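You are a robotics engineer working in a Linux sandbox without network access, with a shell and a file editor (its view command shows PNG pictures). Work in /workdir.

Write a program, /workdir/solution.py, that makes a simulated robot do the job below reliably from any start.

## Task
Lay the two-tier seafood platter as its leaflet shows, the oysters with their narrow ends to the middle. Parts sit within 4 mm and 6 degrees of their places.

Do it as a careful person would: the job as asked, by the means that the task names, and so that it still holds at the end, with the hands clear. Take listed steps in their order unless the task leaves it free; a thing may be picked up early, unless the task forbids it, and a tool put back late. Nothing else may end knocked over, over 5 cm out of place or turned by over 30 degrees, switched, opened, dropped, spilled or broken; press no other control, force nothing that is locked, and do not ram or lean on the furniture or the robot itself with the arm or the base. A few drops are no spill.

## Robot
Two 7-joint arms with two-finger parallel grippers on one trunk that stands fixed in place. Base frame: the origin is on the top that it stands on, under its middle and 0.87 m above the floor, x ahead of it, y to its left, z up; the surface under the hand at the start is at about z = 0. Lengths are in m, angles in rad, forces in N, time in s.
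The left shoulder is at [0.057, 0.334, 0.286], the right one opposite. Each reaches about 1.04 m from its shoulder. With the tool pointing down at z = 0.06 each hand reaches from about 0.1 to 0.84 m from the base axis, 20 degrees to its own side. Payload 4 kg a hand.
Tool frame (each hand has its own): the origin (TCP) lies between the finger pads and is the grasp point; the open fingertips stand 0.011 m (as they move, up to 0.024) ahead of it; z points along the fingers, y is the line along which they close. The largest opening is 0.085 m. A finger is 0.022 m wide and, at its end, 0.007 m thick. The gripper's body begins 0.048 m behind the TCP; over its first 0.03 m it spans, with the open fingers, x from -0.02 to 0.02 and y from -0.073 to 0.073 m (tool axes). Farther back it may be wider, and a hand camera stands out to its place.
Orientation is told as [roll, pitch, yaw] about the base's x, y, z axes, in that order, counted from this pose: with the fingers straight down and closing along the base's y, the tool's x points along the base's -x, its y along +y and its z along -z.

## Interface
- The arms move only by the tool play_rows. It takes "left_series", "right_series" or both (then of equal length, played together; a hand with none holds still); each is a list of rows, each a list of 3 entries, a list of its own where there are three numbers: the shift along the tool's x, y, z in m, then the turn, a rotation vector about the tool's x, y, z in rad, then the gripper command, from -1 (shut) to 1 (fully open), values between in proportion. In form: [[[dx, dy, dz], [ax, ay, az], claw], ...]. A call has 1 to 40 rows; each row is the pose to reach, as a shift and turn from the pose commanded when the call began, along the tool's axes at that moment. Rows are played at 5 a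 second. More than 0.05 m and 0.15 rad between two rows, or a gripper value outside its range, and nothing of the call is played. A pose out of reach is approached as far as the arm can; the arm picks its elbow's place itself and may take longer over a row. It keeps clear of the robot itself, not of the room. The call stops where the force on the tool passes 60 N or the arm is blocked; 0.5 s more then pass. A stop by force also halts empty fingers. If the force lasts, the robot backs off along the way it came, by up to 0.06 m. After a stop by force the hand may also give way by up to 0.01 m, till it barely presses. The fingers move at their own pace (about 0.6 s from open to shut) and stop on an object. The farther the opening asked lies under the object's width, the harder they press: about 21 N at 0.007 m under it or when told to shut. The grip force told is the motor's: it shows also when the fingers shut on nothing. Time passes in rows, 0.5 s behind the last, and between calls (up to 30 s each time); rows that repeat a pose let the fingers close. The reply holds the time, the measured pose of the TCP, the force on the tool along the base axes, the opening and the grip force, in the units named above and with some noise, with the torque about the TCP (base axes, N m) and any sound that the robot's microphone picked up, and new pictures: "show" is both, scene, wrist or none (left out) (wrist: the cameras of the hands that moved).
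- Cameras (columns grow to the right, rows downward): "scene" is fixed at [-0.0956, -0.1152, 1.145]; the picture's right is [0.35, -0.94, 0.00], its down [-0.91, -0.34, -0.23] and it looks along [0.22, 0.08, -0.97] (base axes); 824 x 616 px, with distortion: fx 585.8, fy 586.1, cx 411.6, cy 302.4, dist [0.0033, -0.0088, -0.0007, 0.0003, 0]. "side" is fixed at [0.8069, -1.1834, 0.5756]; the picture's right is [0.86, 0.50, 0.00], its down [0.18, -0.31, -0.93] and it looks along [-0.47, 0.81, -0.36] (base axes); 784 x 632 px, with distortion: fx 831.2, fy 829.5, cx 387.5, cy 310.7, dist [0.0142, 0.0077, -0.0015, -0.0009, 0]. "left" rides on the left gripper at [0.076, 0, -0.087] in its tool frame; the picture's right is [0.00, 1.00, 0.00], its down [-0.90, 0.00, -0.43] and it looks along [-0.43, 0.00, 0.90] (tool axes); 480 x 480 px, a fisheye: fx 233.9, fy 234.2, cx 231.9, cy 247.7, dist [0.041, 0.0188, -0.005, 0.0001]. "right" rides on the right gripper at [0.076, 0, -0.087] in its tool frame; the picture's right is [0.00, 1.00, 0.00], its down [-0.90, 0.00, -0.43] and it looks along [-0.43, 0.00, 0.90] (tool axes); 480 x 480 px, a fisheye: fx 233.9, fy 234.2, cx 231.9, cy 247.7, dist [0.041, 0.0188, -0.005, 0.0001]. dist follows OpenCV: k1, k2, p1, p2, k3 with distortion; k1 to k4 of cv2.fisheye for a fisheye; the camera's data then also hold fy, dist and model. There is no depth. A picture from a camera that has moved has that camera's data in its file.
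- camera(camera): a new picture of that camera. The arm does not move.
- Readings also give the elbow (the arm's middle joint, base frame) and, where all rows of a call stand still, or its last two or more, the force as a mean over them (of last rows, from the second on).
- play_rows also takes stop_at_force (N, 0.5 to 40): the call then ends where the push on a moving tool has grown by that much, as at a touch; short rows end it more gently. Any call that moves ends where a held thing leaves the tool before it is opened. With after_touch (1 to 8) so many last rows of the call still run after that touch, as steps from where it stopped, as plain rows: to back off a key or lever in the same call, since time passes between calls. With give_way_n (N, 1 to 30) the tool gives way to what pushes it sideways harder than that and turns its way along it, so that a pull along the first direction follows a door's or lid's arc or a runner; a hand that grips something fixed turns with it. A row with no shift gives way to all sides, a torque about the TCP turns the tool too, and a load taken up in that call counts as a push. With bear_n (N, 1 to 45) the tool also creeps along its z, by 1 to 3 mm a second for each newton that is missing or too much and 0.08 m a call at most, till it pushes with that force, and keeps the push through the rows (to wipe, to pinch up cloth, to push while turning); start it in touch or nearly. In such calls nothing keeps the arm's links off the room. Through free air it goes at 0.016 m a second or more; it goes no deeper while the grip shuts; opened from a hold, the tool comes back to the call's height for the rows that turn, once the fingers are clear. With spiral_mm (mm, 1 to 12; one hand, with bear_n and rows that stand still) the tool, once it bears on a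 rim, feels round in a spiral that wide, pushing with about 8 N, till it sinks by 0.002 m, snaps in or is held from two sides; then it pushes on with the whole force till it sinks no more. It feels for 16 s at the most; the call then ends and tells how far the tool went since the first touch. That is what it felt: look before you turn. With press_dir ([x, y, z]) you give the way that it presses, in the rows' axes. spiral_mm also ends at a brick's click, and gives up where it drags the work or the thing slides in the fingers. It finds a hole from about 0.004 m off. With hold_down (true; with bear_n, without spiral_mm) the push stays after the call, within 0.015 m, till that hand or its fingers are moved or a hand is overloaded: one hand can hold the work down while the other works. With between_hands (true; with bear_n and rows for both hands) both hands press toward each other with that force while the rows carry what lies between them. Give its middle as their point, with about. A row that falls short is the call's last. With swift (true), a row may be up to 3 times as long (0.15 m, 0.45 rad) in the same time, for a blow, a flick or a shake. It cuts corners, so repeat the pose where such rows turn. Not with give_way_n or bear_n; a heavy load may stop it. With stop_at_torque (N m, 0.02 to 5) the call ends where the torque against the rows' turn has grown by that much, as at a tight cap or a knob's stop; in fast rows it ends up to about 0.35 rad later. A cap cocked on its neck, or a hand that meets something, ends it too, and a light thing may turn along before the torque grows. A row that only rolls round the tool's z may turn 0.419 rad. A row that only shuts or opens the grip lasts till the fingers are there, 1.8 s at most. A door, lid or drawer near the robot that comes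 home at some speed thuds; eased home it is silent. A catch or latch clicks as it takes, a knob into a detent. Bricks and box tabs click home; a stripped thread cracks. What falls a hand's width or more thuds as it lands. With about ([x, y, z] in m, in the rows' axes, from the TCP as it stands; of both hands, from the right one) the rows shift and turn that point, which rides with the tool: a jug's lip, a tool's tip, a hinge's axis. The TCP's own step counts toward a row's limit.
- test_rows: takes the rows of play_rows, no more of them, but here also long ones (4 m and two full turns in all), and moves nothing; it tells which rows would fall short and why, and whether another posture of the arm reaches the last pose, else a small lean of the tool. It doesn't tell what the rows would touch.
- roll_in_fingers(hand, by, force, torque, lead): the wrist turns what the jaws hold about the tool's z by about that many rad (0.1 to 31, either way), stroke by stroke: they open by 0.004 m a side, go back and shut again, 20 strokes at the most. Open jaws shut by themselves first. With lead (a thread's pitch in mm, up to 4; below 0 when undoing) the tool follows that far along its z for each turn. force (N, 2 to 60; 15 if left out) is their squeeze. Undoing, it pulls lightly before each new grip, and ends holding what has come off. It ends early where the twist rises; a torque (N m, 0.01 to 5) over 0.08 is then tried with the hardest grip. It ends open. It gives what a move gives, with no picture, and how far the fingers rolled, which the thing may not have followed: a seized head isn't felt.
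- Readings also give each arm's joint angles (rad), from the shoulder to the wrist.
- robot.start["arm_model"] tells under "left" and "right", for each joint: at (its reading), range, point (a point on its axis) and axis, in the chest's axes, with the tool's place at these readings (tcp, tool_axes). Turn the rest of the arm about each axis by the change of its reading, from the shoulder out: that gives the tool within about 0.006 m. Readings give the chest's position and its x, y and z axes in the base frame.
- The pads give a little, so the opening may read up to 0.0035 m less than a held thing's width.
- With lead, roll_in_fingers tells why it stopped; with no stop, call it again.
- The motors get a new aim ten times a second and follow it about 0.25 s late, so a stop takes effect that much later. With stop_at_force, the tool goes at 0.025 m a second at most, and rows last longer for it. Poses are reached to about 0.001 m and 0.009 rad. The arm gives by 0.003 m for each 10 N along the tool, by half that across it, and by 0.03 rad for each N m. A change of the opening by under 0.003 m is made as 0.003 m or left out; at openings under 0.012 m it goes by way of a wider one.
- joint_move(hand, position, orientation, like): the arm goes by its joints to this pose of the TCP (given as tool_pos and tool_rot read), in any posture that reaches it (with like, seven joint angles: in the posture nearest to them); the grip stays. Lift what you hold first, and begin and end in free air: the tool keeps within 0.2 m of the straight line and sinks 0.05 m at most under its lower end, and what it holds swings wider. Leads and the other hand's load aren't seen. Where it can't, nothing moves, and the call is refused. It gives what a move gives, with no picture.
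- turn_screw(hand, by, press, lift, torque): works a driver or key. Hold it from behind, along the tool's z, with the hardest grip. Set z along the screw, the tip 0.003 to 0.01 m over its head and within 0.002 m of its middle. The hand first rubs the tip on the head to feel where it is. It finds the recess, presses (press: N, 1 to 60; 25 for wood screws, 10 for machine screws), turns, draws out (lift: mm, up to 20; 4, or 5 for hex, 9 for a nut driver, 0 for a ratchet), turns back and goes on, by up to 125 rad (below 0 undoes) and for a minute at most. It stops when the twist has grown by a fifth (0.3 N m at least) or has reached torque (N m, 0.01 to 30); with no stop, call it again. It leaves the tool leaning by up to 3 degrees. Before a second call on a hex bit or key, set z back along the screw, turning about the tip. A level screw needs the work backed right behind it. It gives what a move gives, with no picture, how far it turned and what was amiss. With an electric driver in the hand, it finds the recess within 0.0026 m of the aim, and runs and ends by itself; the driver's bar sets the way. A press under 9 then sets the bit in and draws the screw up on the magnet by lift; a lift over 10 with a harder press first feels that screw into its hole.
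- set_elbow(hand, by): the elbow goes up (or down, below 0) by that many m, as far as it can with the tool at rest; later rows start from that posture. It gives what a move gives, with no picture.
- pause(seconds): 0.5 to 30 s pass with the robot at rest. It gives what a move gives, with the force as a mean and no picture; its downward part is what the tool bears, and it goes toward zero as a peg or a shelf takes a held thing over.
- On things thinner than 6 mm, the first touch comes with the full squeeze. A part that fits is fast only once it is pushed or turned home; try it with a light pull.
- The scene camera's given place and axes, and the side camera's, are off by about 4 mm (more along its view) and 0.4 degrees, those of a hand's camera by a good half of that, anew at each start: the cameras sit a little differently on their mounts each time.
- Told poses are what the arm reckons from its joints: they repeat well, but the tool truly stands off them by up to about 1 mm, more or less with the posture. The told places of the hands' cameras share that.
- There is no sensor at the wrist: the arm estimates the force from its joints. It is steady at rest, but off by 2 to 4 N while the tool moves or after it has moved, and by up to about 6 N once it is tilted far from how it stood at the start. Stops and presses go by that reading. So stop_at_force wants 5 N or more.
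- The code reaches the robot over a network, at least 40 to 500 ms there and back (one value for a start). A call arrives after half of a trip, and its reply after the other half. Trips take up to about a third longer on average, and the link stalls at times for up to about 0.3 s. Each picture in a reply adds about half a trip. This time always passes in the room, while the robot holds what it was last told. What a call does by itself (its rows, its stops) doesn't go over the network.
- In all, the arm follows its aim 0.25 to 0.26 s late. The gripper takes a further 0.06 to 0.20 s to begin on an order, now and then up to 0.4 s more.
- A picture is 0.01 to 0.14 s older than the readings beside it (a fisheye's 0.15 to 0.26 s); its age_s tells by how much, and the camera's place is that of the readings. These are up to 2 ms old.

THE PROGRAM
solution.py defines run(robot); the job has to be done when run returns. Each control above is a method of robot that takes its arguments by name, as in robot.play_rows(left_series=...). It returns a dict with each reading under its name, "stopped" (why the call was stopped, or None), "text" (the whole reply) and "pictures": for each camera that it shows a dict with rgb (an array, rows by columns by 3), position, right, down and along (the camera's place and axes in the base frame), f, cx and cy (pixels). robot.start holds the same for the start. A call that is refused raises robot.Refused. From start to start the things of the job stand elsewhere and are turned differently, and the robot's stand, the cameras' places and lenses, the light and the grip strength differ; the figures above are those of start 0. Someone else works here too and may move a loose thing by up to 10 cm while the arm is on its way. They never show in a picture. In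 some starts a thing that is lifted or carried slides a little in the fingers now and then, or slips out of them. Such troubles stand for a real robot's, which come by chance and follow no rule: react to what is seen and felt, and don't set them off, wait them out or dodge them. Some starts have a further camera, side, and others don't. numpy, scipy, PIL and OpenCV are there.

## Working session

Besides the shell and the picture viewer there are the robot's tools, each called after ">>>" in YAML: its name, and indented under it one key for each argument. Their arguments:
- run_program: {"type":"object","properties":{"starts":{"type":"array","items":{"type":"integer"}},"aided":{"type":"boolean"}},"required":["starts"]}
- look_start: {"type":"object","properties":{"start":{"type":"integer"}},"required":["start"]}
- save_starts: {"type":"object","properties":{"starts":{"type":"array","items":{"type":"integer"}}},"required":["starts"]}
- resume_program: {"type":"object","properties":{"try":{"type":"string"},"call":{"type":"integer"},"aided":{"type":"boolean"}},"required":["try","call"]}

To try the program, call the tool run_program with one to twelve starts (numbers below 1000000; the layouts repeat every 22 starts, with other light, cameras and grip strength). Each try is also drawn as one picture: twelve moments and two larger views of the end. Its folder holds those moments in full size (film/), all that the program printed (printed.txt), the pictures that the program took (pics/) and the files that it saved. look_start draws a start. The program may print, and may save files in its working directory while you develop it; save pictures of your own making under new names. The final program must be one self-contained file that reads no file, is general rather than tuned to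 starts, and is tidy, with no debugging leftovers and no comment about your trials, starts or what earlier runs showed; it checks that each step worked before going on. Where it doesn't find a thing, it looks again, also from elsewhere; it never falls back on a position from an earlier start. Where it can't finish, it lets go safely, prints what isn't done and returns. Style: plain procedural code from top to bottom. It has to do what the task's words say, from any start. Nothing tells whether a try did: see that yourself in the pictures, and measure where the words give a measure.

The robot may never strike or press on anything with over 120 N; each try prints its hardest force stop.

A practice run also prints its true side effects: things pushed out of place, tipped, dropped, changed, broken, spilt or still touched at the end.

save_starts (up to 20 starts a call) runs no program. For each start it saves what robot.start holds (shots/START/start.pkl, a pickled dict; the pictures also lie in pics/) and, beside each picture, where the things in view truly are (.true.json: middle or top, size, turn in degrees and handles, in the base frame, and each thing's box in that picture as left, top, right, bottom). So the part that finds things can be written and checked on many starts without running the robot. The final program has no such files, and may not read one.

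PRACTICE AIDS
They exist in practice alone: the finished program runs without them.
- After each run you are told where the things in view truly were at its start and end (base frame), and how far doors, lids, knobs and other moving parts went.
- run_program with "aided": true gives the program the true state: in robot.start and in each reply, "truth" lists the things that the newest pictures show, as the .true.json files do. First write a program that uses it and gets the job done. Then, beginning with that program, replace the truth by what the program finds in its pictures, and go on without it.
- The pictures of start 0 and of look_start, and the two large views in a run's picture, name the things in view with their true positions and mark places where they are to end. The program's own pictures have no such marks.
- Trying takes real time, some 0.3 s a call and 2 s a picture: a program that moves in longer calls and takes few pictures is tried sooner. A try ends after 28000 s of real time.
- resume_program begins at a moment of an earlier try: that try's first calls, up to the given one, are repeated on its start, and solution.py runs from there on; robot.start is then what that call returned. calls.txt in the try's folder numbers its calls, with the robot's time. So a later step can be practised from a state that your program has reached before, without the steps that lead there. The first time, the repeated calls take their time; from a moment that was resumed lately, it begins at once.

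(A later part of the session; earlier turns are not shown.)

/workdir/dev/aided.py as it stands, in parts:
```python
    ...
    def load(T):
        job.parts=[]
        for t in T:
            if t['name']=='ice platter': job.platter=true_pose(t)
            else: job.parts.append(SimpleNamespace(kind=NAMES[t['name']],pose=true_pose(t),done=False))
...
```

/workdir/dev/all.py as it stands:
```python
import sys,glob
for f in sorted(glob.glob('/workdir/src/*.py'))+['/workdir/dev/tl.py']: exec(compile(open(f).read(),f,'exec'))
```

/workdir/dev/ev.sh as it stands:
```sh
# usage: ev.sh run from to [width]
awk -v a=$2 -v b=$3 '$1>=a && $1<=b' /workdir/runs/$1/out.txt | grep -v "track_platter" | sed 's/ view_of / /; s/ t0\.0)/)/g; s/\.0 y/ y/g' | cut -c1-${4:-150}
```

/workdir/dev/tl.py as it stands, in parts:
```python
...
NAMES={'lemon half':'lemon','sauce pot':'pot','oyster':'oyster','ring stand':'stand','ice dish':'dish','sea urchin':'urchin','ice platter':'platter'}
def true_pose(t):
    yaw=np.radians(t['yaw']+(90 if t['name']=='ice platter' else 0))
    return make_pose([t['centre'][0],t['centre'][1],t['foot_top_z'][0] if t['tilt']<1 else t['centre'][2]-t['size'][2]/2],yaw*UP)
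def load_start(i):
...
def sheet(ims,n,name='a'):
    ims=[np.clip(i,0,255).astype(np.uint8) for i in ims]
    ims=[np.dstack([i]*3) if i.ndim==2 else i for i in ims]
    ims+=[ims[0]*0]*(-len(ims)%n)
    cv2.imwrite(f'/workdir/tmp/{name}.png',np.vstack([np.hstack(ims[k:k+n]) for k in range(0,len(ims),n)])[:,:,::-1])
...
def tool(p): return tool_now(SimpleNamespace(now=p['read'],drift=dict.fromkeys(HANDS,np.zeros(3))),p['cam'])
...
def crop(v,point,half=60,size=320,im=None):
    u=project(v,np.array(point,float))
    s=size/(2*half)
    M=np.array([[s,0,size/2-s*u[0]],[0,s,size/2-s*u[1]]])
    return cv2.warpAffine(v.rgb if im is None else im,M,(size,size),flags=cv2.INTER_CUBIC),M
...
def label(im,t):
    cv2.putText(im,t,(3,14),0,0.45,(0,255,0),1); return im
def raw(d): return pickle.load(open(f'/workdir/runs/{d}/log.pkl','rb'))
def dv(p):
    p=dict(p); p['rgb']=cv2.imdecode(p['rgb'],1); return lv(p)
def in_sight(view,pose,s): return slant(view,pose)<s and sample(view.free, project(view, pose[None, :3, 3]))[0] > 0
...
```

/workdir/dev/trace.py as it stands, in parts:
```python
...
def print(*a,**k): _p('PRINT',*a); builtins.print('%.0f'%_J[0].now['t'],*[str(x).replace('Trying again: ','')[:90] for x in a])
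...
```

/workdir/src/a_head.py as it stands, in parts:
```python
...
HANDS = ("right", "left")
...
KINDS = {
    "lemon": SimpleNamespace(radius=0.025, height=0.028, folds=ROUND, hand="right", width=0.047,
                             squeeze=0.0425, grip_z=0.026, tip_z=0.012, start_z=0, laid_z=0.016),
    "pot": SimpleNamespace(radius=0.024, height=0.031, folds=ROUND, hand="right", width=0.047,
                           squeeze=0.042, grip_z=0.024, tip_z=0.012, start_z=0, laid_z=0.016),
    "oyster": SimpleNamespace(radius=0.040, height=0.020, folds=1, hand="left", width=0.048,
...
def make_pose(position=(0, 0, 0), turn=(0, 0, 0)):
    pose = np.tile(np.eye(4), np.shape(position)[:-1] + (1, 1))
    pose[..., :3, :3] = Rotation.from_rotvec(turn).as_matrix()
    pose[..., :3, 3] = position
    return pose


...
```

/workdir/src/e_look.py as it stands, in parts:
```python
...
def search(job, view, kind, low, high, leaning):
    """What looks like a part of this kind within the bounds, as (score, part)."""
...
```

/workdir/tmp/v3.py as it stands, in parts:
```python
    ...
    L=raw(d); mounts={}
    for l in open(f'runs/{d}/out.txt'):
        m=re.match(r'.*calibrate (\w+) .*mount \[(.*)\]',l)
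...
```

```bash
cd /workdir; cat > dev/br.sh <<'EOF'
# brief: br.sh run from to [width]
sh /workdir/dev/ev.sh $1 $2 $3 400 | grep -vE "drift|#[0-9]|notice|inspect|misplacement 0.[0-5]" | sed 's/ | .*//; s/pick \[[^ ]* *[^ ]* *[^ ]* */pick [/; s/  */ /g' | cut -c1-${4:-150}
EOF
sh dev/br.sh 013_start17 1914 2420
```

```text
1947.0 examine True oyster (274.7,-34.6,24.2 y124.5 t1.3) TRUE d[ 1. 0. -1.] y125.0 t0
1963.0 approach oyster (298.0,90.3,22 y-131.1 t17.6) NONE
1969.6 approach oyster (274.7,-34.6,24.2 y124.5 t1.3) left pick [0.055 2.172 -0.003 -0.023] place [0.248 0.005 0.047 2.829 0. 0. ] cost 0.2
1992.2 pose_in_hand shift [ 0. 0. -0.] turn [-0. -0. -0.1] score [0.923]
1999.9 lower -0.3 [0.6, -0.1, 0.5]
1999.9 set_down *oyster:0.92(254.0,4.5,65.7 y163.0 t0.5) *oyster:0.95(254.0,3.9,16 y162.1)
2004.8 move_part *oyster:0.94(254.1,3.3,16 y160.7)
2016.0 approach oyster (298.0,90.3,22 y-131.1 t17.6) NONE
2022.3 approach oyster (300.7,363.9,4 y5.9) left pick [0.036 -3.038 -0.14 0. ] place [ 0.248 -0.068 0.048 -5.967 -0.14 0. ] cost 2.3
2051.9 pose_in_hand shift [ 0.1 -0.3 -0. ] turn [0. 0. 0.2] score [0.82]
2059.6 lower -0.1 [3.4, -1.9, 1.5]
2059.6 set_down *oyster:0.82(253.5,-65.4,62.5 y-161.8 t0.3) *oyster:0.85(254.5,-66.3,16 y-162.5)
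2064.3 move_part *oyster:0.93(254.2,-65.9,16 y-162.4)
2070.5 approach oyster (298.0,90.3,22 y-131.1 t17.6) NONE
2074.3 approach oyster (305.9,293.3,4 y12.0) left pick [0.21 0.14 0. ] place [0.473 0.006 0.048 0.316 0.14 0. ] cost 1.2
2099.3 pose_in_hand shift [0.1 0.1 0. ] turn [ 0. -0. -0.] score [0.953]
2106.8 lower 0.1 [1.1, -1.0, 1.8]
2106.8 set_down *oyster:0.95(468.0,3.4,63.3 y17.8 t0.6) *oyster:0.97(466.4,3.9,16 y18.2)
2111.6 move_part *oyster:0.96(466.4,3.8,16 y18.5)
2117.6 approach oyster (298.0,90.3,22 y-131.1 t17.6) NONE
2127.3 approach oyster (312.3,221.8,4 y0.2) left pick [0.035 -3.138 0. 0. ] place [ 0.43 -0.126 0.047 -4.082 0. 0. ] cost 2.0
2147.4 glide stopped in row 5 (left hand): the held thing left the tool; the commanded pose is now the measured one
2147.4 holding False 0.0429 0.2
2151.7 PRINT Trying again: stopped in row 5 (left hand): the held thing left the tool; the commanded pose is now the measured one
2184.7 examine True oyster (297.7,90.0,21.8 y-130.8 t17.4) TRUE d[ 1. 0. -1.] y-131.0 t17
2218.8 examine True oyster (316.9,220.4,4 y-2.3) TRUE d[-0. -1. 0.] y-2.0 t0
2236.4 approach oyster (297.7,90.0,21.8 y-130.8 t17.4) NONE
2243.7 approach oyster (316.9,220.4,4 y-2.3) left pick [3.101 0. 0. ] place [ 0.43 -0.126 0.047 2.201 0. 0. ] cost 2.0
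2269.2 pose_in_hand shift [-0. -0.1 0. ] turn [-0. -0. -0.1] score [0.973]
2276.7 lower -0.1 [1.9, -0.3, 0.8]
2276.7 set_down *oyster:0.97(426.7,-121.1,60 y-53.9 t0.4) *oyster:1.00(426.8,-121.4,16 y-53.8)
2281.5 move_part *oyster:1.00(426.4,-121.8,16 y-53.7)
2307.2 examine True oyster (297.6,89.6,21.1 y-131.0 t17.3) TRUE d[ 1. 0. -1.] y-131.0 t17
2318.5 approach oyster (297.6,89.6,21.1 y-131.0 t17.3) NONE
2318.5 approach oyster (297.6,89.6,21.1 y-131.0 t17.3) NONE
2318.5 approach oyster (297.6,89.6,21.1 y-131.0 t17.3) NONE
2326.6 approach oyster (254.1,3.3,16 y160.7) left pick [0.048 2.805 -0.14 0. ] place [ 0.177 0.101 0.036 2.805 -0.14 0. ] cost 0.8
2349.7 pose_in_hand shift [ 0. 0. -0.] turn [-0. -0. -0.] score [0.92]
2358.3 lower -4.2 [1.6, -0.3, 2.1]
2361.1 pose_in_hand shift [-3.8 -0.5 4.4] turn [-0.2 0.5 -2.3] score [0.942]
2366.1 lower -4.0 [2.7, -1.1, 1.7]
2368.9 pose_in_hand shift [-3.7 -0.5 4.5] turn [-0. 0.4 -2.6] score [0.942]
2374.0 lower -3.7 [2.1, -0.6, 1.1]
2381.6 lower -4.0 [2.2, 0.0, 1.5]
2381.6 set_down *oyster:0.92(182.3,99.2,61.5 y160.9 t0.4) *oyster:0.62(186.6,97.6,4 y158.8) *oyster:0.62(186.1,98.2,15.7 y158.6) *oyster:0.61(186.9,96
2385.7 move_part *oyster:0.77(184.8,98.5,4 y159.3)
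2385.7 make_room oyster
2408.4 examine True oyster (297.6,89.9,20.8 y-130.8 t17.2) TRUE d[ 1. 0. -2.] y-131.0 t17
```

```bash
cd /workdir && grep -h "OUT OF" runs/013_*/out.txt | cut -c1-520 | head -3;  grep -h "OUT OF" runs/013_*/out.txt | grep -o "fall short[^.]*\." | sed 's/[0-9]\+/N/g' | sort | uniq -c; ls runs/013_start17/film
```

```text
 597.3 OUT OF REACH [ 0.44   0.178  0.674  2.227 -0.042  1.246 -2.96 ] left hand would fall short: row 11, 12, 13 (row 11: joint 6, 7 at its end (1 is at the shoulder); short by 0.026 m and 2.443 rad; another posture of the arm reaches the last pose)
1200.2 OUT OF REACH [ 0.161  0.075  0.119  2.168 -0.007  0.901 -2.742] left hand would fall short: row 11, 12, 13 (row 11: joint 6, 7 at its end (1 is at the shoulder); short by 0.01 m and 1.641 rad; another posture of the arm reaches the last pose)
1498.6 OUT OF REACH [ 1.211  0.93  -0.021  0.733 -0.017  1.524  1.564] right hand would fall short: row 11, 12, 13 (row 11: joint 7 at its end (1 is at the shoulder); short by 0.001 m and 0.576 rad; another posture of the arm reaches the last pose)
      1 fall short: row N (row N: joint N, N at its end (N is at the shoulder); short by N.
      1 fall short: row N, N (row N: joint N, N at its end (N is at the shoulder); short by N.
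      2 fall short: row N, N, N (row N: joint N at its end (N is at the shoulder); short by N.
      4 fall short: row N, N, N (row N: joint N, N at its end (N is at the shoulder); short by N.
00_0s.png
01_104s.png
02_267s.png
03_511s.png
04_943s.png
05_1304s.png
06_1914s.png
07_2622s.png
08_3229s.png
09_3771s.png
10_4635s.png
11_5253s.png
```

```bash
cd /workdir && sh dev/ev.sh 013_start17 2290 2310 | grep "#" | head -3; sh dev/ev.sh 013_start7 1972 2010 | grep "#"|tail -3; sh dev/ev.sh 013_start14 340 570 | grep "#" | tr '\n' ';' | sed 's/  */ /g'; sh dev/br.sh 013_start14 361 580;  python3 - <<'EOF'
import pickle
s=pickle.load(open('/workdir/shots/0/start.pkl','rb')); print(s['arm_model']['left']['range'])
EOF
```

```text
2290.8 #287 left examine
2297.9 #288 left examine
2307.2 #289 left examine
1993.6 #236 left examine
1998.0 #237 left examine
2008.6 #238 right inspect
 340.3 #41 scene move_part; 340.3 #42 right move_part; 348.8 #43 right move_part; 355.1 #44 right move_part; 360.8 #45 right move_part; 366.2 #46 right inspect; 372.1 #47 right examine; 377.8 #48 right examine; 388.5 #49 right examine; 402.3 #50 right take_hold; 410.8 #51 right take_hold; 418.0 #52 right take_hold; 427.1 #53 right set_down; 432.9 #54 right set_down; 439.3 #55 right move_part; 447.9 #56 right inspect; 453.1 #57 right examine; 458.6 #58 right examine; 467.8 #59 right examine; 476.2 #60 right take_hold; 483.6 #61 right take_hold; 490.7 #62 right take_hold; 497.0 #63 right set_down; 502.8 #64 right set_down; 508.3 #65 right move_part; 517.3 #66 right inspect; 522.6 #67 right inspect; 527.9 #68 right examine; 534.0 #69 right examine; 542.4 #70 right examine; 554.6 #71 right take_hold; 561.9 #72 right take_hold; 388.5 examine True dish (500.4,-267.6,0 y-3.9) TRUE d[0. 0. 0.] y154.0 t0
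 399.8 approach pot (368.2,-105.2,0 y0.0) right pick [0.033 -1.571 0. 0. ] place [ 0.268 -0.016 0.049 -1.588 0. 0. ] cost 0.0
 427.1 pose_in_hand shift [ 0.1 -0. -0. ] turn [-0. 0. -0.] score [0.756]
 432.9 lower 33.4 [1.0, -0.1, 3.5]
 432.9 set_down *pot:0.76(267.0,-16.0,49.4 y-0.9 t0.6) *pot:0.26(268.4,-22.4,16 y-1.0)
 439.3 move_part *pot:0.69(272.4,-24.5,16 y-0.5)
 439.3 misplacement 2.50 ('pot', 270, 0.112) (272.4,-24.5,16 y-0.5)
 439.3 PRINT Trying again: the pot is not in its place yet
 467.8 examine True pot (269.1,-19.8,25.4 y0.2 t2.2) TRUE d[-0. -0. -0.] y-79.0 t0
 467.8 misplacement 2.35 ('pot', 270, 0.112) (269.1,-19.8,25.4 y0.2 t2.2)
 473.8 approach pot (269.1,-19.8,25.4 y0.2 t2.2) right pick [0.059 -0.783 0.035 -0.016] place [ 0.268 -0.016 0.049 -1.326 0. 0. ] cost 0.2
 497.0 pose_in_hand shift [ 0.2 -0. 0. ] turn [-0. -0. 0.] score [0.772]
 502.8 lower 32.3 [-0.5, 1.1, -1.1]
 502.8 set_down *pot:0.77(267.7,-15.2,49.9 y-30.9 t0.6) *pot:0.28(275.0,-25.5,16 y-1.0)
 508.3 move_part *pot:0.67(269.7,-21.2,16 y-30.9)
 508.3 misplacement 1.48 ('pot', 270, 0.112) (269.7,-21.2,16 y-30.9)
 508.3 PRINT Trying again: the pot is not in its place yet
 517.3 PRINT Trying again: the platter has been moved
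 542.4 examine True pot (269.8,-16.0,25.3 y-31.3 t0.3) TRUE d[-0. 1. -0.] y-111.0 t0
 552.3 approach pot (269.8,-16.0,25.3 y-31.3 t0.3) right pick [0.059 -1.593 -0.001 -0.005] place [ 0.243 -0.013 0.049 -1.676 0. 0. ] cost 0.0
 568.9 PRINT Stopping: stopped in row 10 (right hand): the force on the tool changed by as much as was asked; the commanded pose now lies on the row's
 575.8 PRINT Not laid: pot, pot, oyster, oyster, oyster, oyster, oyster, oyster, stand, dish, urchin, urchin, urchin
 575.8 cpu 46.335020793000005
[[-3.05433, 3.05433], [-2.19911, 2.19911], [-3.05433, 3.05433], [0.03491, 2.53073], [-3.05433, 3.05433], [-2.04204, 2.04204], [-3.05433, 3.05433]]
```

```bash
cd /workdir && cat > tmp/v9.py <<'EOF'
exec(open('/workdir/dev/all.py').read())
ims=[]
for a in sys.argv[2:]:
    d,ns,*c=a.split(':'); L=raw(d)
    for n in map(int,ns.split(',')):
        v=dv(L[n])
        if c: x=[float(t) for t in c[0].split(',')]; im=crop(v,x[:3],x[3],360)[0]
        else: im=cv2.resize(v.rgb,(360,360))
        ims.append(label(im,f'{d} {n}'))
sheet(ims,int(sys.argv[1]))
EOF
python3 tmp/v9.py 4 013_start17:287:0.297,0.09,0.03,70 013_start7:236,237:0.435,0.223,0.02,80 013_start14:43,44,45:0.28,0.02,0.04,80 013_start14:54,66; python3 - <<'EOF'
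import pickle
L=pickle.load(open('/workdir/runs/013_start14/log.pkl','rb')); last=None
for n,p in enumerate(L):
    t=[(t['centre'],t['yaw']) for t in p['truth'] or [] if 'platter' in t['name']]
    if t and t!=last: print(n,p['tag'],t); last=t
EOF
```

```text
4 sight_sockets [([0.361, 0.1, 0.017], -89.0)]
5 sight_sockets [([0.27, 0.096, 0.017], -91.0)]
53 set_down [([0.254, 0.097, 0.017], -96.0)]
```

View /workdir/tmp/a.png

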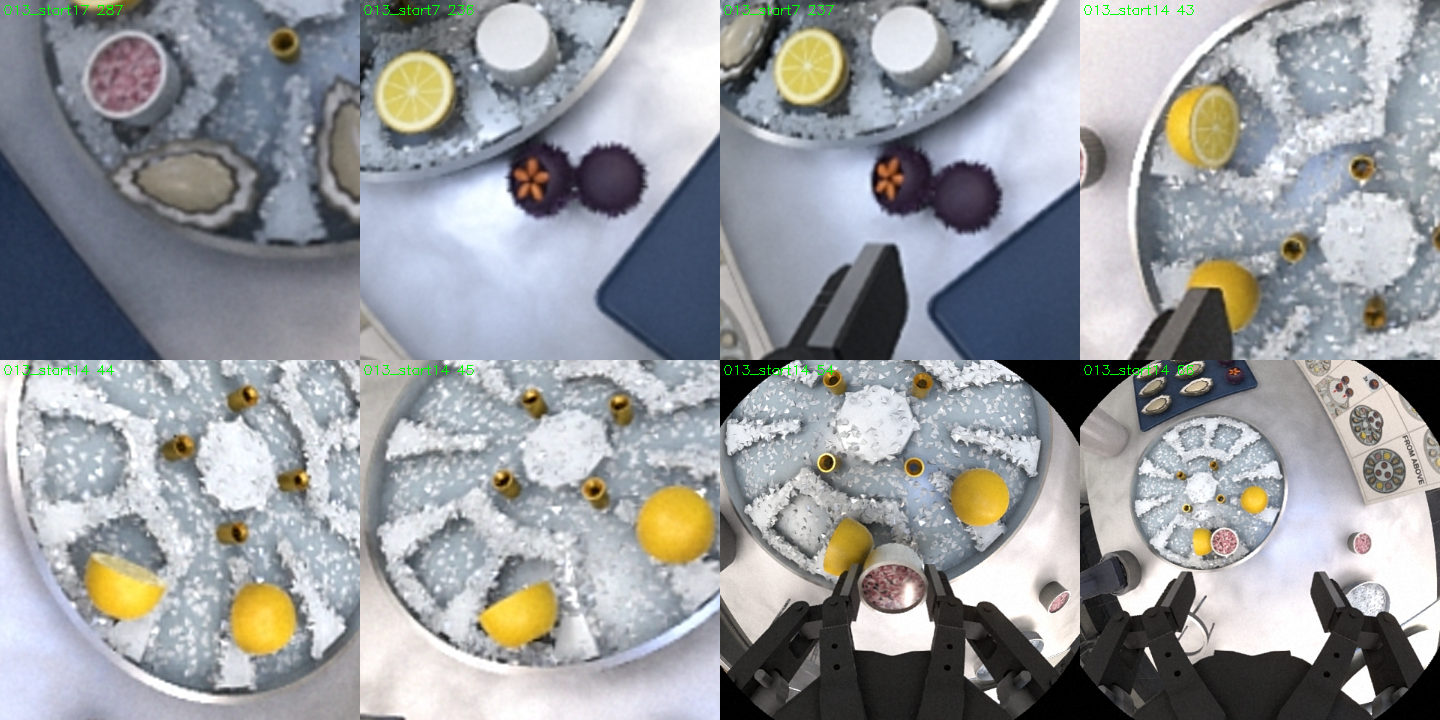

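```bash
cd /workdir && cat > tmp/v10.py <<'EOF'
exec(open('/workdir/dev/all.py').read())
import re
for d in sys.argv[1:]:
    O=open(f'runs/{d}/out.txt').read().split('\n'); L=raw(d); C=open(f'runs/{d}/calls.txt').read().split('\n')
    for i,l in enumerate(O):
        if 'glide' in l and 'left the tool' in l or 'PRINT' in l and 'slipped' in l and not any('left the tool' in x for x in O[i-4:i]):
            t=float(l.split()[0]); n=[int(m[1]) for x in O[:i] for m in [re.search(r'#(\d+) \w+ take_hold',x)] if m][-1]; p=L[n]; T=tool(p)
            a=min(p['truth'],key=lambda t:np.linalg.norm(t['centre']-T[:3,3])-0.07*('dish' in t['name'] or 'stand' in t['name'])); k=a['name']
            rest=[t['centre'] for t in p['truth'] if t is not a]
            b=[t for q in L[n+2:n+5] for t in q['truth'] if t['name']==k and all(np.linalg.norm(np.subtract(t['centre'],c))>0.004 for c in rest)]
            b=min(b,key=lambda t:np.linalg.norm(np.subtract(t['centre'],a['centre'])))
            print(d,t,k,l[13:30],'grip at',p['read']['t'],[c.split()[1] for c in C if c and c[0].isdigit() and p['read']['t']<float(c.split()[1])<=t+0.3],'from',a['centre'],'to',b['centre'],'tilt',b['tilt'])
EOF
python3 tmp/v10.py 012_start4 013_start7 013_start17; sh dev/br.sh 013_start7 1120 1137; sh dev/br.sh 013_start5 1330 1620 130; sh dev/br.sh 013_start17 715 1420 130
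```

```text
012_start4 549.8 oyster stopped in row 7  grip at 545.4 ['545.5', '547.9', '549.8'] from [0.418, 0.426, 0.014] to [0.449, 0.398, 0.014] tilt 0
013_start7 880.4 oyster stopped in row 6  grip at 878.3 ['878.4', '880.4'] from [0.217, 0.441, 0.014] to [0.23, 0.44, 0.014] tilt 0
013_start7 1135.7 oyster Trying again: the grip at 1114.7 ['1114.8', '1117.4', '1119.2', '1125.4', '1125.5', '1128.1', '1131.8', '1133.3', '1135.7'] from [0.293, 0.346, 0.023] to [0.282, 0.075, 0.026] tilt 0
013_start7 1640.5 ice dish stopped in row 8  grip at 1638.0 ['1638.1', '1640.5'] from [0.481, -0.26, 0.017] to [0.478, -0.261, 0.017] tilt 0
013_start17 385.1 sauce pot stopped in row 5  grip at 383.0 ['383.2', '385.1'] from [0.307, -0.48, 0.016] to [0.307, -0.477, 0.016] tilt 0
013_start17 2147.4 oyster stopped in row 5  grip at 2145.3 ['2145.6', '2147.4'] from [0.313, 0.221, 0.014] to [0.317, 0.221, 0.014] tilt 0
1125.4 pose_in_hand shift [0.4 0.3 0.1] turn [ 0.3 0. -2.2] score [0.724]
1128.1 holding True 0.0464 5.8
1131.8 holding False 0.0436 0.8
1131.8 holding False 0.0436 0.8
1135.7 PRINT Trying again: the part has slipped out
1341.6 examine True oyster (260.4,266.9,1.7 y-22.1 t12.2) TRUE d[-3. -4. -6.] y-22.0 t46
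1345.6 approach oyster (260.4,266.9,1.7 y-22.1 t12.2) NONE
1352.1 approach oyster (260.4,266.9,1.7 y-22.1 t12.2) left pick [0.033 2.726 -0.173 0.212] place [ 0.274 0.264 0.036 2.756 -0.14 0
1358.0 PRINT Trying again: things round the oyster have moved
1401.5 examine True oyster (259.9,267.6,-1 y-19.1 t14.4) TRUE d[-2. -4. -8.] y-22.0 t46
1417.3 approach oyster (259.9,267.6,-1 y-19.1 t14.4) NONE
1417.3 approach oyster (259.9,267.6,-1 y-19.1 t14.4) NONE
1424.0 approach oyster (259.9,267.6,-1 y-19.1 t14.4) right pick [0.024 -1.907 0.033 -0.106] place [ 0.244 0.269 0.03 -1.904 0.262 
1436.8 PRINT Trying again: the oyster is no longer there
1477.9 examine True oyster (262.1,271.8,-4.6 y-20.4 t3.3) TRUE d[ -1. -1. -12.] y-22.0 t46
1498.6 OUT OF REACH [ 1.211 0.93 -0.021 0.733 -0.017 1.524 1.564] right hand would fall short: row 11, 12, 13 (row 11: joint 7 at 
1509.3 approach oyster (262.1,271.8,-4.6 y-20.4 t3.3) right pick [0.026 2.785 -0.037 0.044] place [0.27 0.156 0.047 5.301 0. 0. ] 
1514.7 PRINT Trying again: things round the oyster have moved
1562.6 examine True oyster (262.1,269.2,4 y-22.9) TRUE d[-2. -4. -3.] y-22.0 t46
1580.0 OUT OF REACH [ 1.044 0.887 -0.162 0.866 -0.14 1.407 1.616] right hand would fall short: row 11, 12, 13 (row 11: joint 6, 7 
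1590.0 approach oyster (262.1,269.2,4 y-22.9) right pick [0.037 2.742 -0.262 0. ] place [ 0.269 0.157 0.049 5.301 -0.262 0. ] cost
1603.1 PRINT Trying again: things round the oyster have moved
1615.5 misplacement 0.62 ('lemon', 54, 0.112) (404.6,143.2,16 y-2.3)
 720.1 misplacement 2.26 ('lemon', 234, 0.112) (291.2,-129.8,16 y0.1)
 727.6 misplacement 2.25 ('lemon', 234, 0.112) (290.7,-129.5,16 y0.1)
 731.9 misplacement 2.41 ('lemon', 234, 0.112) (290.4,-130.1,16 y0.1)
 739.2 misplacement 2.19 ('lemon', 234, 0.112) (291.4,-129.6,16 y0.1)
 758.4 examine True lemon (291.3,-129.6,16 y-1.8) TRUE d[0. 0. 0.] y-11.0 t0
 758.4 misplacement 2.21 ('lemon', 234, 0.112) (291.3,-129.6,16 y-1.8)
 781.2 examine True oyster (330.2,-106.7,28.7 y78.4 t12.3) TRUE d[-0. -0. -1.] y78.0 t12
 781.2 misplacement 2.21 ('lemon', 234, 0.112) (291.3,-129.6,16 y-1.8)
 792.4 approach lemon (291.3,-129.6,16 y-1.8) right pick [0.051 -2.911 0.14 0. ] place [ 0.294 -0.122 0.051 -2.878 0.14 0. ] cost 
 814.6 pose_in_hand shift [ 0.2 -0. 0. ] turn [ 0. -0. -0.] score [0.724]
 819.3 lower 25.2 [0.9, -0.8, 0.0]
 822.0 pose_in_hand shift [0. 0. 0.] turn [ 0. -0. 0.] score [0.543]
 826.8 lower 3.6 [1.2, -0.6, 1.1]
 829.5 pose_in_hand shift [-0. -0. -0.] turn [ 0. -0. -0.] score [0.559]
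 834.5 lower -0.2 [-0.4, -0.1, -0.3]
 834.5 set_down *lemon:0.72(293.3,-121.5,50 y0.0 t0.3) *lemon:0.54(286.1,-122.6,16 y0.1) *lemon:0.54(286.7,-121.7,28.4 y0.1) *lemo
 839.2 move_part *lemon:0.32(291.8,-123.9,16 y-0.4)
 865.2 examine True lemon (288.0,-130.6,16 y12.5) TRUE d[-8. -3. -8.] y-48.0 t68
 865.2 misplacement 2.85 ('lemon', 234, 0.112) (288.0,-130.6,16 y12.5)
 865.2 PRINT Trying again: the lemon is not in its place yet
 900.9 examine True oyster (332.3,-105.9,24.4 y77.7 t1.1) TRUE d[ 0. -1. -1.] y78.0 t0
 934.3 examine True lemon (289.3,-130.2,16 y5.5) TRUE d[-7. -2. -8.] y-48.0 t68
 934.3 misplacement 2.59 ('lemon', 234, 0.112) (289.3,-130.2,16 y5.5)
 942.6 approach lemon (289.3,-130.2,16 y5.5) right pick [0.049 0.358 0. 0. ] place [ 0.295 -0.122 0.049 0.002 0. 0. ] cost 2.5
 967.0 pose_in_hand shift [-11.3 1.3 1.2] turn [ -1.8 -16.4 -0.1] score [0.833]
 973.7 lower 15.6 [0.1, 0.4, 0.2]
 976.5 pose_in_hand shift [ 8.6 4.6 -11.9] turn [-0. 0.2 -6.4] score [0.855]
 982.8 lower -5.1 [0.3, 1.1, 0.4]
 985.5 pose_in_hand shift [-1.3 -0.4 2.5] turn [-0.4 7.7 3.1] score [0.846]
 990.9 lower -2.7 [0.4, 0.0, 1.6]
 998.4 lower -2.6 [1.0, -0.4, 1.5]
 998.4 set_down *lemon:0.60(295.6,-122.0,59.4 y-15.1 t0.3) *lemon:0.59(300.6,-126.4,16 y0.1) *lemon:0.59(300.3,-125.4,27.9 y0.1) *
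1002.5 move_part *lemon:0.63(288.9,-121.7,16 y-0.4)
1002.5 misplacement 1.49 ('lemon', 234, 0.112) (288.9,-121.7,16 y-0.4)
1002.5 PRINT Trying again: the lemon is not in its place yet
1010.2 misplacement 0.87 ('pot', 270, 0.112) (363.2,-145.3,16 y0.1)
1016.5 misplacement 0.87 ('pot', 270, 0.112) (363.3,-145.2,16 y0.1)
1020.8 misplacement 0.83 ('pot', 270, 0.112) (363.0,-145.2,16 y0.1)
1028.0 misplacement 0.98 ('pot', 270, 0.112) (363.7,-145.4,16 y0.1)
1050.2 examine True pot (363.3,-145.4,16 y-2.6) TRUE d[ 0. -0. -1.] y-52.0 t0
1050.2 misplacement 0.92 ('pot', 270, 0.112) (363.3,-145.4,16 y-2.6)
1078.0 examine True oyster (340.4,-102.1,24 y74.5 t1.2) TRUE d[ 0. -0. -1.] y74.0 t0
1108.8 examine True lemon (295.0,-121.9,16 y-2.8) TRUE d[-7. 0. -8.] y-66.0 t67
1108.8 misplacement 0.92 ('pot', 270, 0.112) (363.3,-145.4,16 y-2.6)
1114.9 approach pot (363.3,-145.4,16 y-2.6) right pick [0.049 -0.831 0. 0. ] place [ 0.361 -0.143 0.049 -0.784 0. 0. ] cost 1.1
1136.7 pose_in_hand shift [-0. 0. 0.] turn [ 0. 0. -0.] score [0.868]
1141.3 lower 27.9 [1.1, -0.7, 2.1]
1141.3 set_down *pot:0.87(360.7,-142.4,50.1 y-0.2 t0.7) *pot:0.39(368.7,-150.4,16 y0.1)
1146.0 move_part *pot:0.08(360.6,-136.9,16 y-0.2)
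1191.9 examine True pot (387.0,-173.4,18.9 y5.9 t31.0) TRUE d[ 13. -15. -10.] y-69.0 t67
1191.9 PRINT Trying again: the pot is not in its place yet
1235.9 examine True lemon (296.8,-125.4,16 y-7.8) TRUE d[-6. -0. -7.] y-64.0 t61
1235.9 misplacement 1.06 ('lemon', 234, 0.112) (296.8,-125.4,16 y-7.8)
1285.2 examine True pot (385.0,-171.5,17.6 y19.5 t30.5) TRUE d[ 11. -13. -11.] y-69.0 t67
1311.3 examine True oyster (340.4,-102.2,24.9 y74.3 t0.9) TRUE d[ 0. -0. -0.] y74.0 t0
1311.3 misplacement 1.06 ('lemon', 234, 0.112) (296.8,-125.4,16 y-7.8)
1317.0 approach lemon (296.8,-125.4,16 y-7.8) right pick [0.049 -3.017 0. 0. ] place [ 0.295 -0.122 0.049 -2.878 0. 0. ] cost 0.9
1330.3 PRINT Trying again: the lemon is no longer there
1362.0 examine True oyster (340.0,-102.0,24.4 y74.3 t0.4) TRUE d[ 0. -0. -1.] y74.0 t0
1390.5 examine True lemon (314.3,-124.4,23.7 y-19.9 t47.3) TRUE d[ 1. 0. -4.] y-64.0 t61
1399.6 approach lemon (314.3,-124.4,23.7 y-19.9 t47.3) right pick [0.053 -3.108 0.145 -0.006] place [ 0.302 -0.12 0.051 -2.878 -0.
1412.8 PRINT Trying again: the lemon is no longer there
```

```bash
cd /workdir && cat > tmp/ds.py <<'EOF'
exec(open('/workdir/dev/all.py').read())
D={}
for d in sys.argv[1:]:
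    L=raw(d)
    for n,p in enumerate(L):
        if p['cam'] not in HANDS or p['pose'][2,3]<0.26: continue
        for t in p['truth'] or []:
            k=NAMES[t['name']]; c=np.array(t['centre'])
            odd=k!='platter' and (t['tilt']>5 or min(abs(t['foot_top_z'][0]-z) for z in(0,.004,KINDS[k].laid_z))>0.002) and (c[2]<0.075 or k=='urchin' and np.linalg.norm(c[:2]-p['platter'][:2,3])<0.08)
            if odd and np.linalg.norm(p['pose'][:2,3]-c[:2])<0.22:
                D.setdefault((d,k,tuple(t['centre']),t['tilt'],t['yaw']),[]).append(dict(p,n=n))
out={}
for key,ps in D.items():
    sel=[]
    for p in sorted(ps,key=lambda p:p['tag']=='inspect'):
        v=dv(p)
        if in_sight(v,make_pose(key[2]),2) and all(np.linalg.norm(p['pose'][:2,3]-q['pose'][:2,3])>0.13 for q in sel): sel.append(p)
        if len(sel)==3: break
    if len(sel)==3 and not any(k[:2]==key[:2] and abs(k[3]-key[3])<3 and np.linalg.norm(np.subtract(k[2],key[2]))<0.012 for k in out): out[key]=sel
pickle.dump(out,open('tmp/odd.pkl','wb'))
ims=[]
for i,(k,sel) in enumerate(out.items()):
    print(i,k[0][4:],*k[1:],[p['n'] for p in sel])
    if k[3]>25: ims+=[label(crop(dv(p),k[2],36,160)[0],f'{i} t{k[3]}') for p in sel]
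sheet(ims,9)
EOF
python3 tmp/ds.py 013_start5 013_start7 013_start14 013_start17
```

```text
0 start5 lemon (0.361, 0.064, 0.039) 1 163.0 [21, 22, 23]
1 start5 lemon (0.4, 0.031, 0.034) 23 -23.0 [36, 37, 38]
2 start5 oyster (0.267, 0.075, 0.036) 2 -147.0 [111, 112, 113]
3 start5 oyster (0.27, 0.271, 0.015) 24 -30.0 [140, 141, 142]
4 start5 oyster (0.264, 0.273, 0.017) 46 -22.0 [155, 156, 157]
5 start5 oyster (0.254, 0.286, 0.019) 0 -21.0 [197, 198, 199]
6 start5 lemon (0.403, 0.145, 0.032) 8 -16.0 [229, 234, 235]
7 start5 urchin (0.38, 0.154, 0.056) 8 -143.0 [234, 235, 237]
8 start5 urchin (0.301, 0.265, 0.019) 33 -149.0 [257, 258, 259]
9 start5 urchin (0.241, 0.258, 0.014) 180 -165.0 [285, 286, 288]
10 start5 urchin (0.427, 0.238, 0.019) 31 -85.0 [295, 298, 299]
11 start7 lemon (0.448, 0.082, 0.041) 11 15.0 [48, 49, 50]
12 start7 pot (0.388, 0.151, 0.032) 180 -27.0 [69, 70, 71]
13 start7 oyster (0.299, 0.351, 0.026) 23 -30.0 [77, 79, 81]
14 start7 oyster (0.322, 0.325, 0.018) 23 5.0 [77, 79, 81]
15 start7 oyster (0.305, 0.26, 0.016) 41 2.0 [87, 91, 92]
16 start7 oyster (0.306, 0.263, 0.015) 29 6.0 [130, 133, 139]
17 start7 urchin (0.435, 0.223, 0.018) 29 -139.0 [232, 235, 234]
18 start7 urchin (0.403, 0.252, 0.014) 180 -174.0 [232, 235, 234]
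19 start14 lemon (0.364, 0.047, 0.037) 161 0.0 [25, 26, 27]
20 start14 lemon (0.28, -0.032, 0.038) 72 -179.0 [42, 43, 44]
21 start14 lemon (0.235, -0.006, 0.041) 91 -109.0 [57, 58, 59]
22 start14 pot (0.27, -0.02, 0.041) 0 -79.0 [57, 58, 59]
23 start14 lemon (0.343, 0.04, 0.037) 161 -5.0 [57, 58, 59]
24 start17 lemon (0.355, -0.138, 0.033) 13 160.0 [28, 30, 33]
25 start17 oyster (0.294, 0.088, 0.032) 17 -131.0 [81, 83, 84]
26 start17 oyster (0.332, -0.105, 0.039) 12 78.0 [95, 96, 97]
27 start17 oyster (0.332, -0.105, 0.035) 0 78.0 [111, 112, 113]
28 start17 lemon (0.296, -0.128, 0.038) 68 -48.0 [111, 112, 113]
29 start17 pot (0.37, -0.152, 0.042) 67 -69.0 [155, 156, 157]
30 start17 lemon (0.303, -0.125, 0.037) 61 -64.0 [155, 156, 157]
31 start17 oyster (0.274, -0.035, 0.035) 0 125.0 [250, 251, 252]
```

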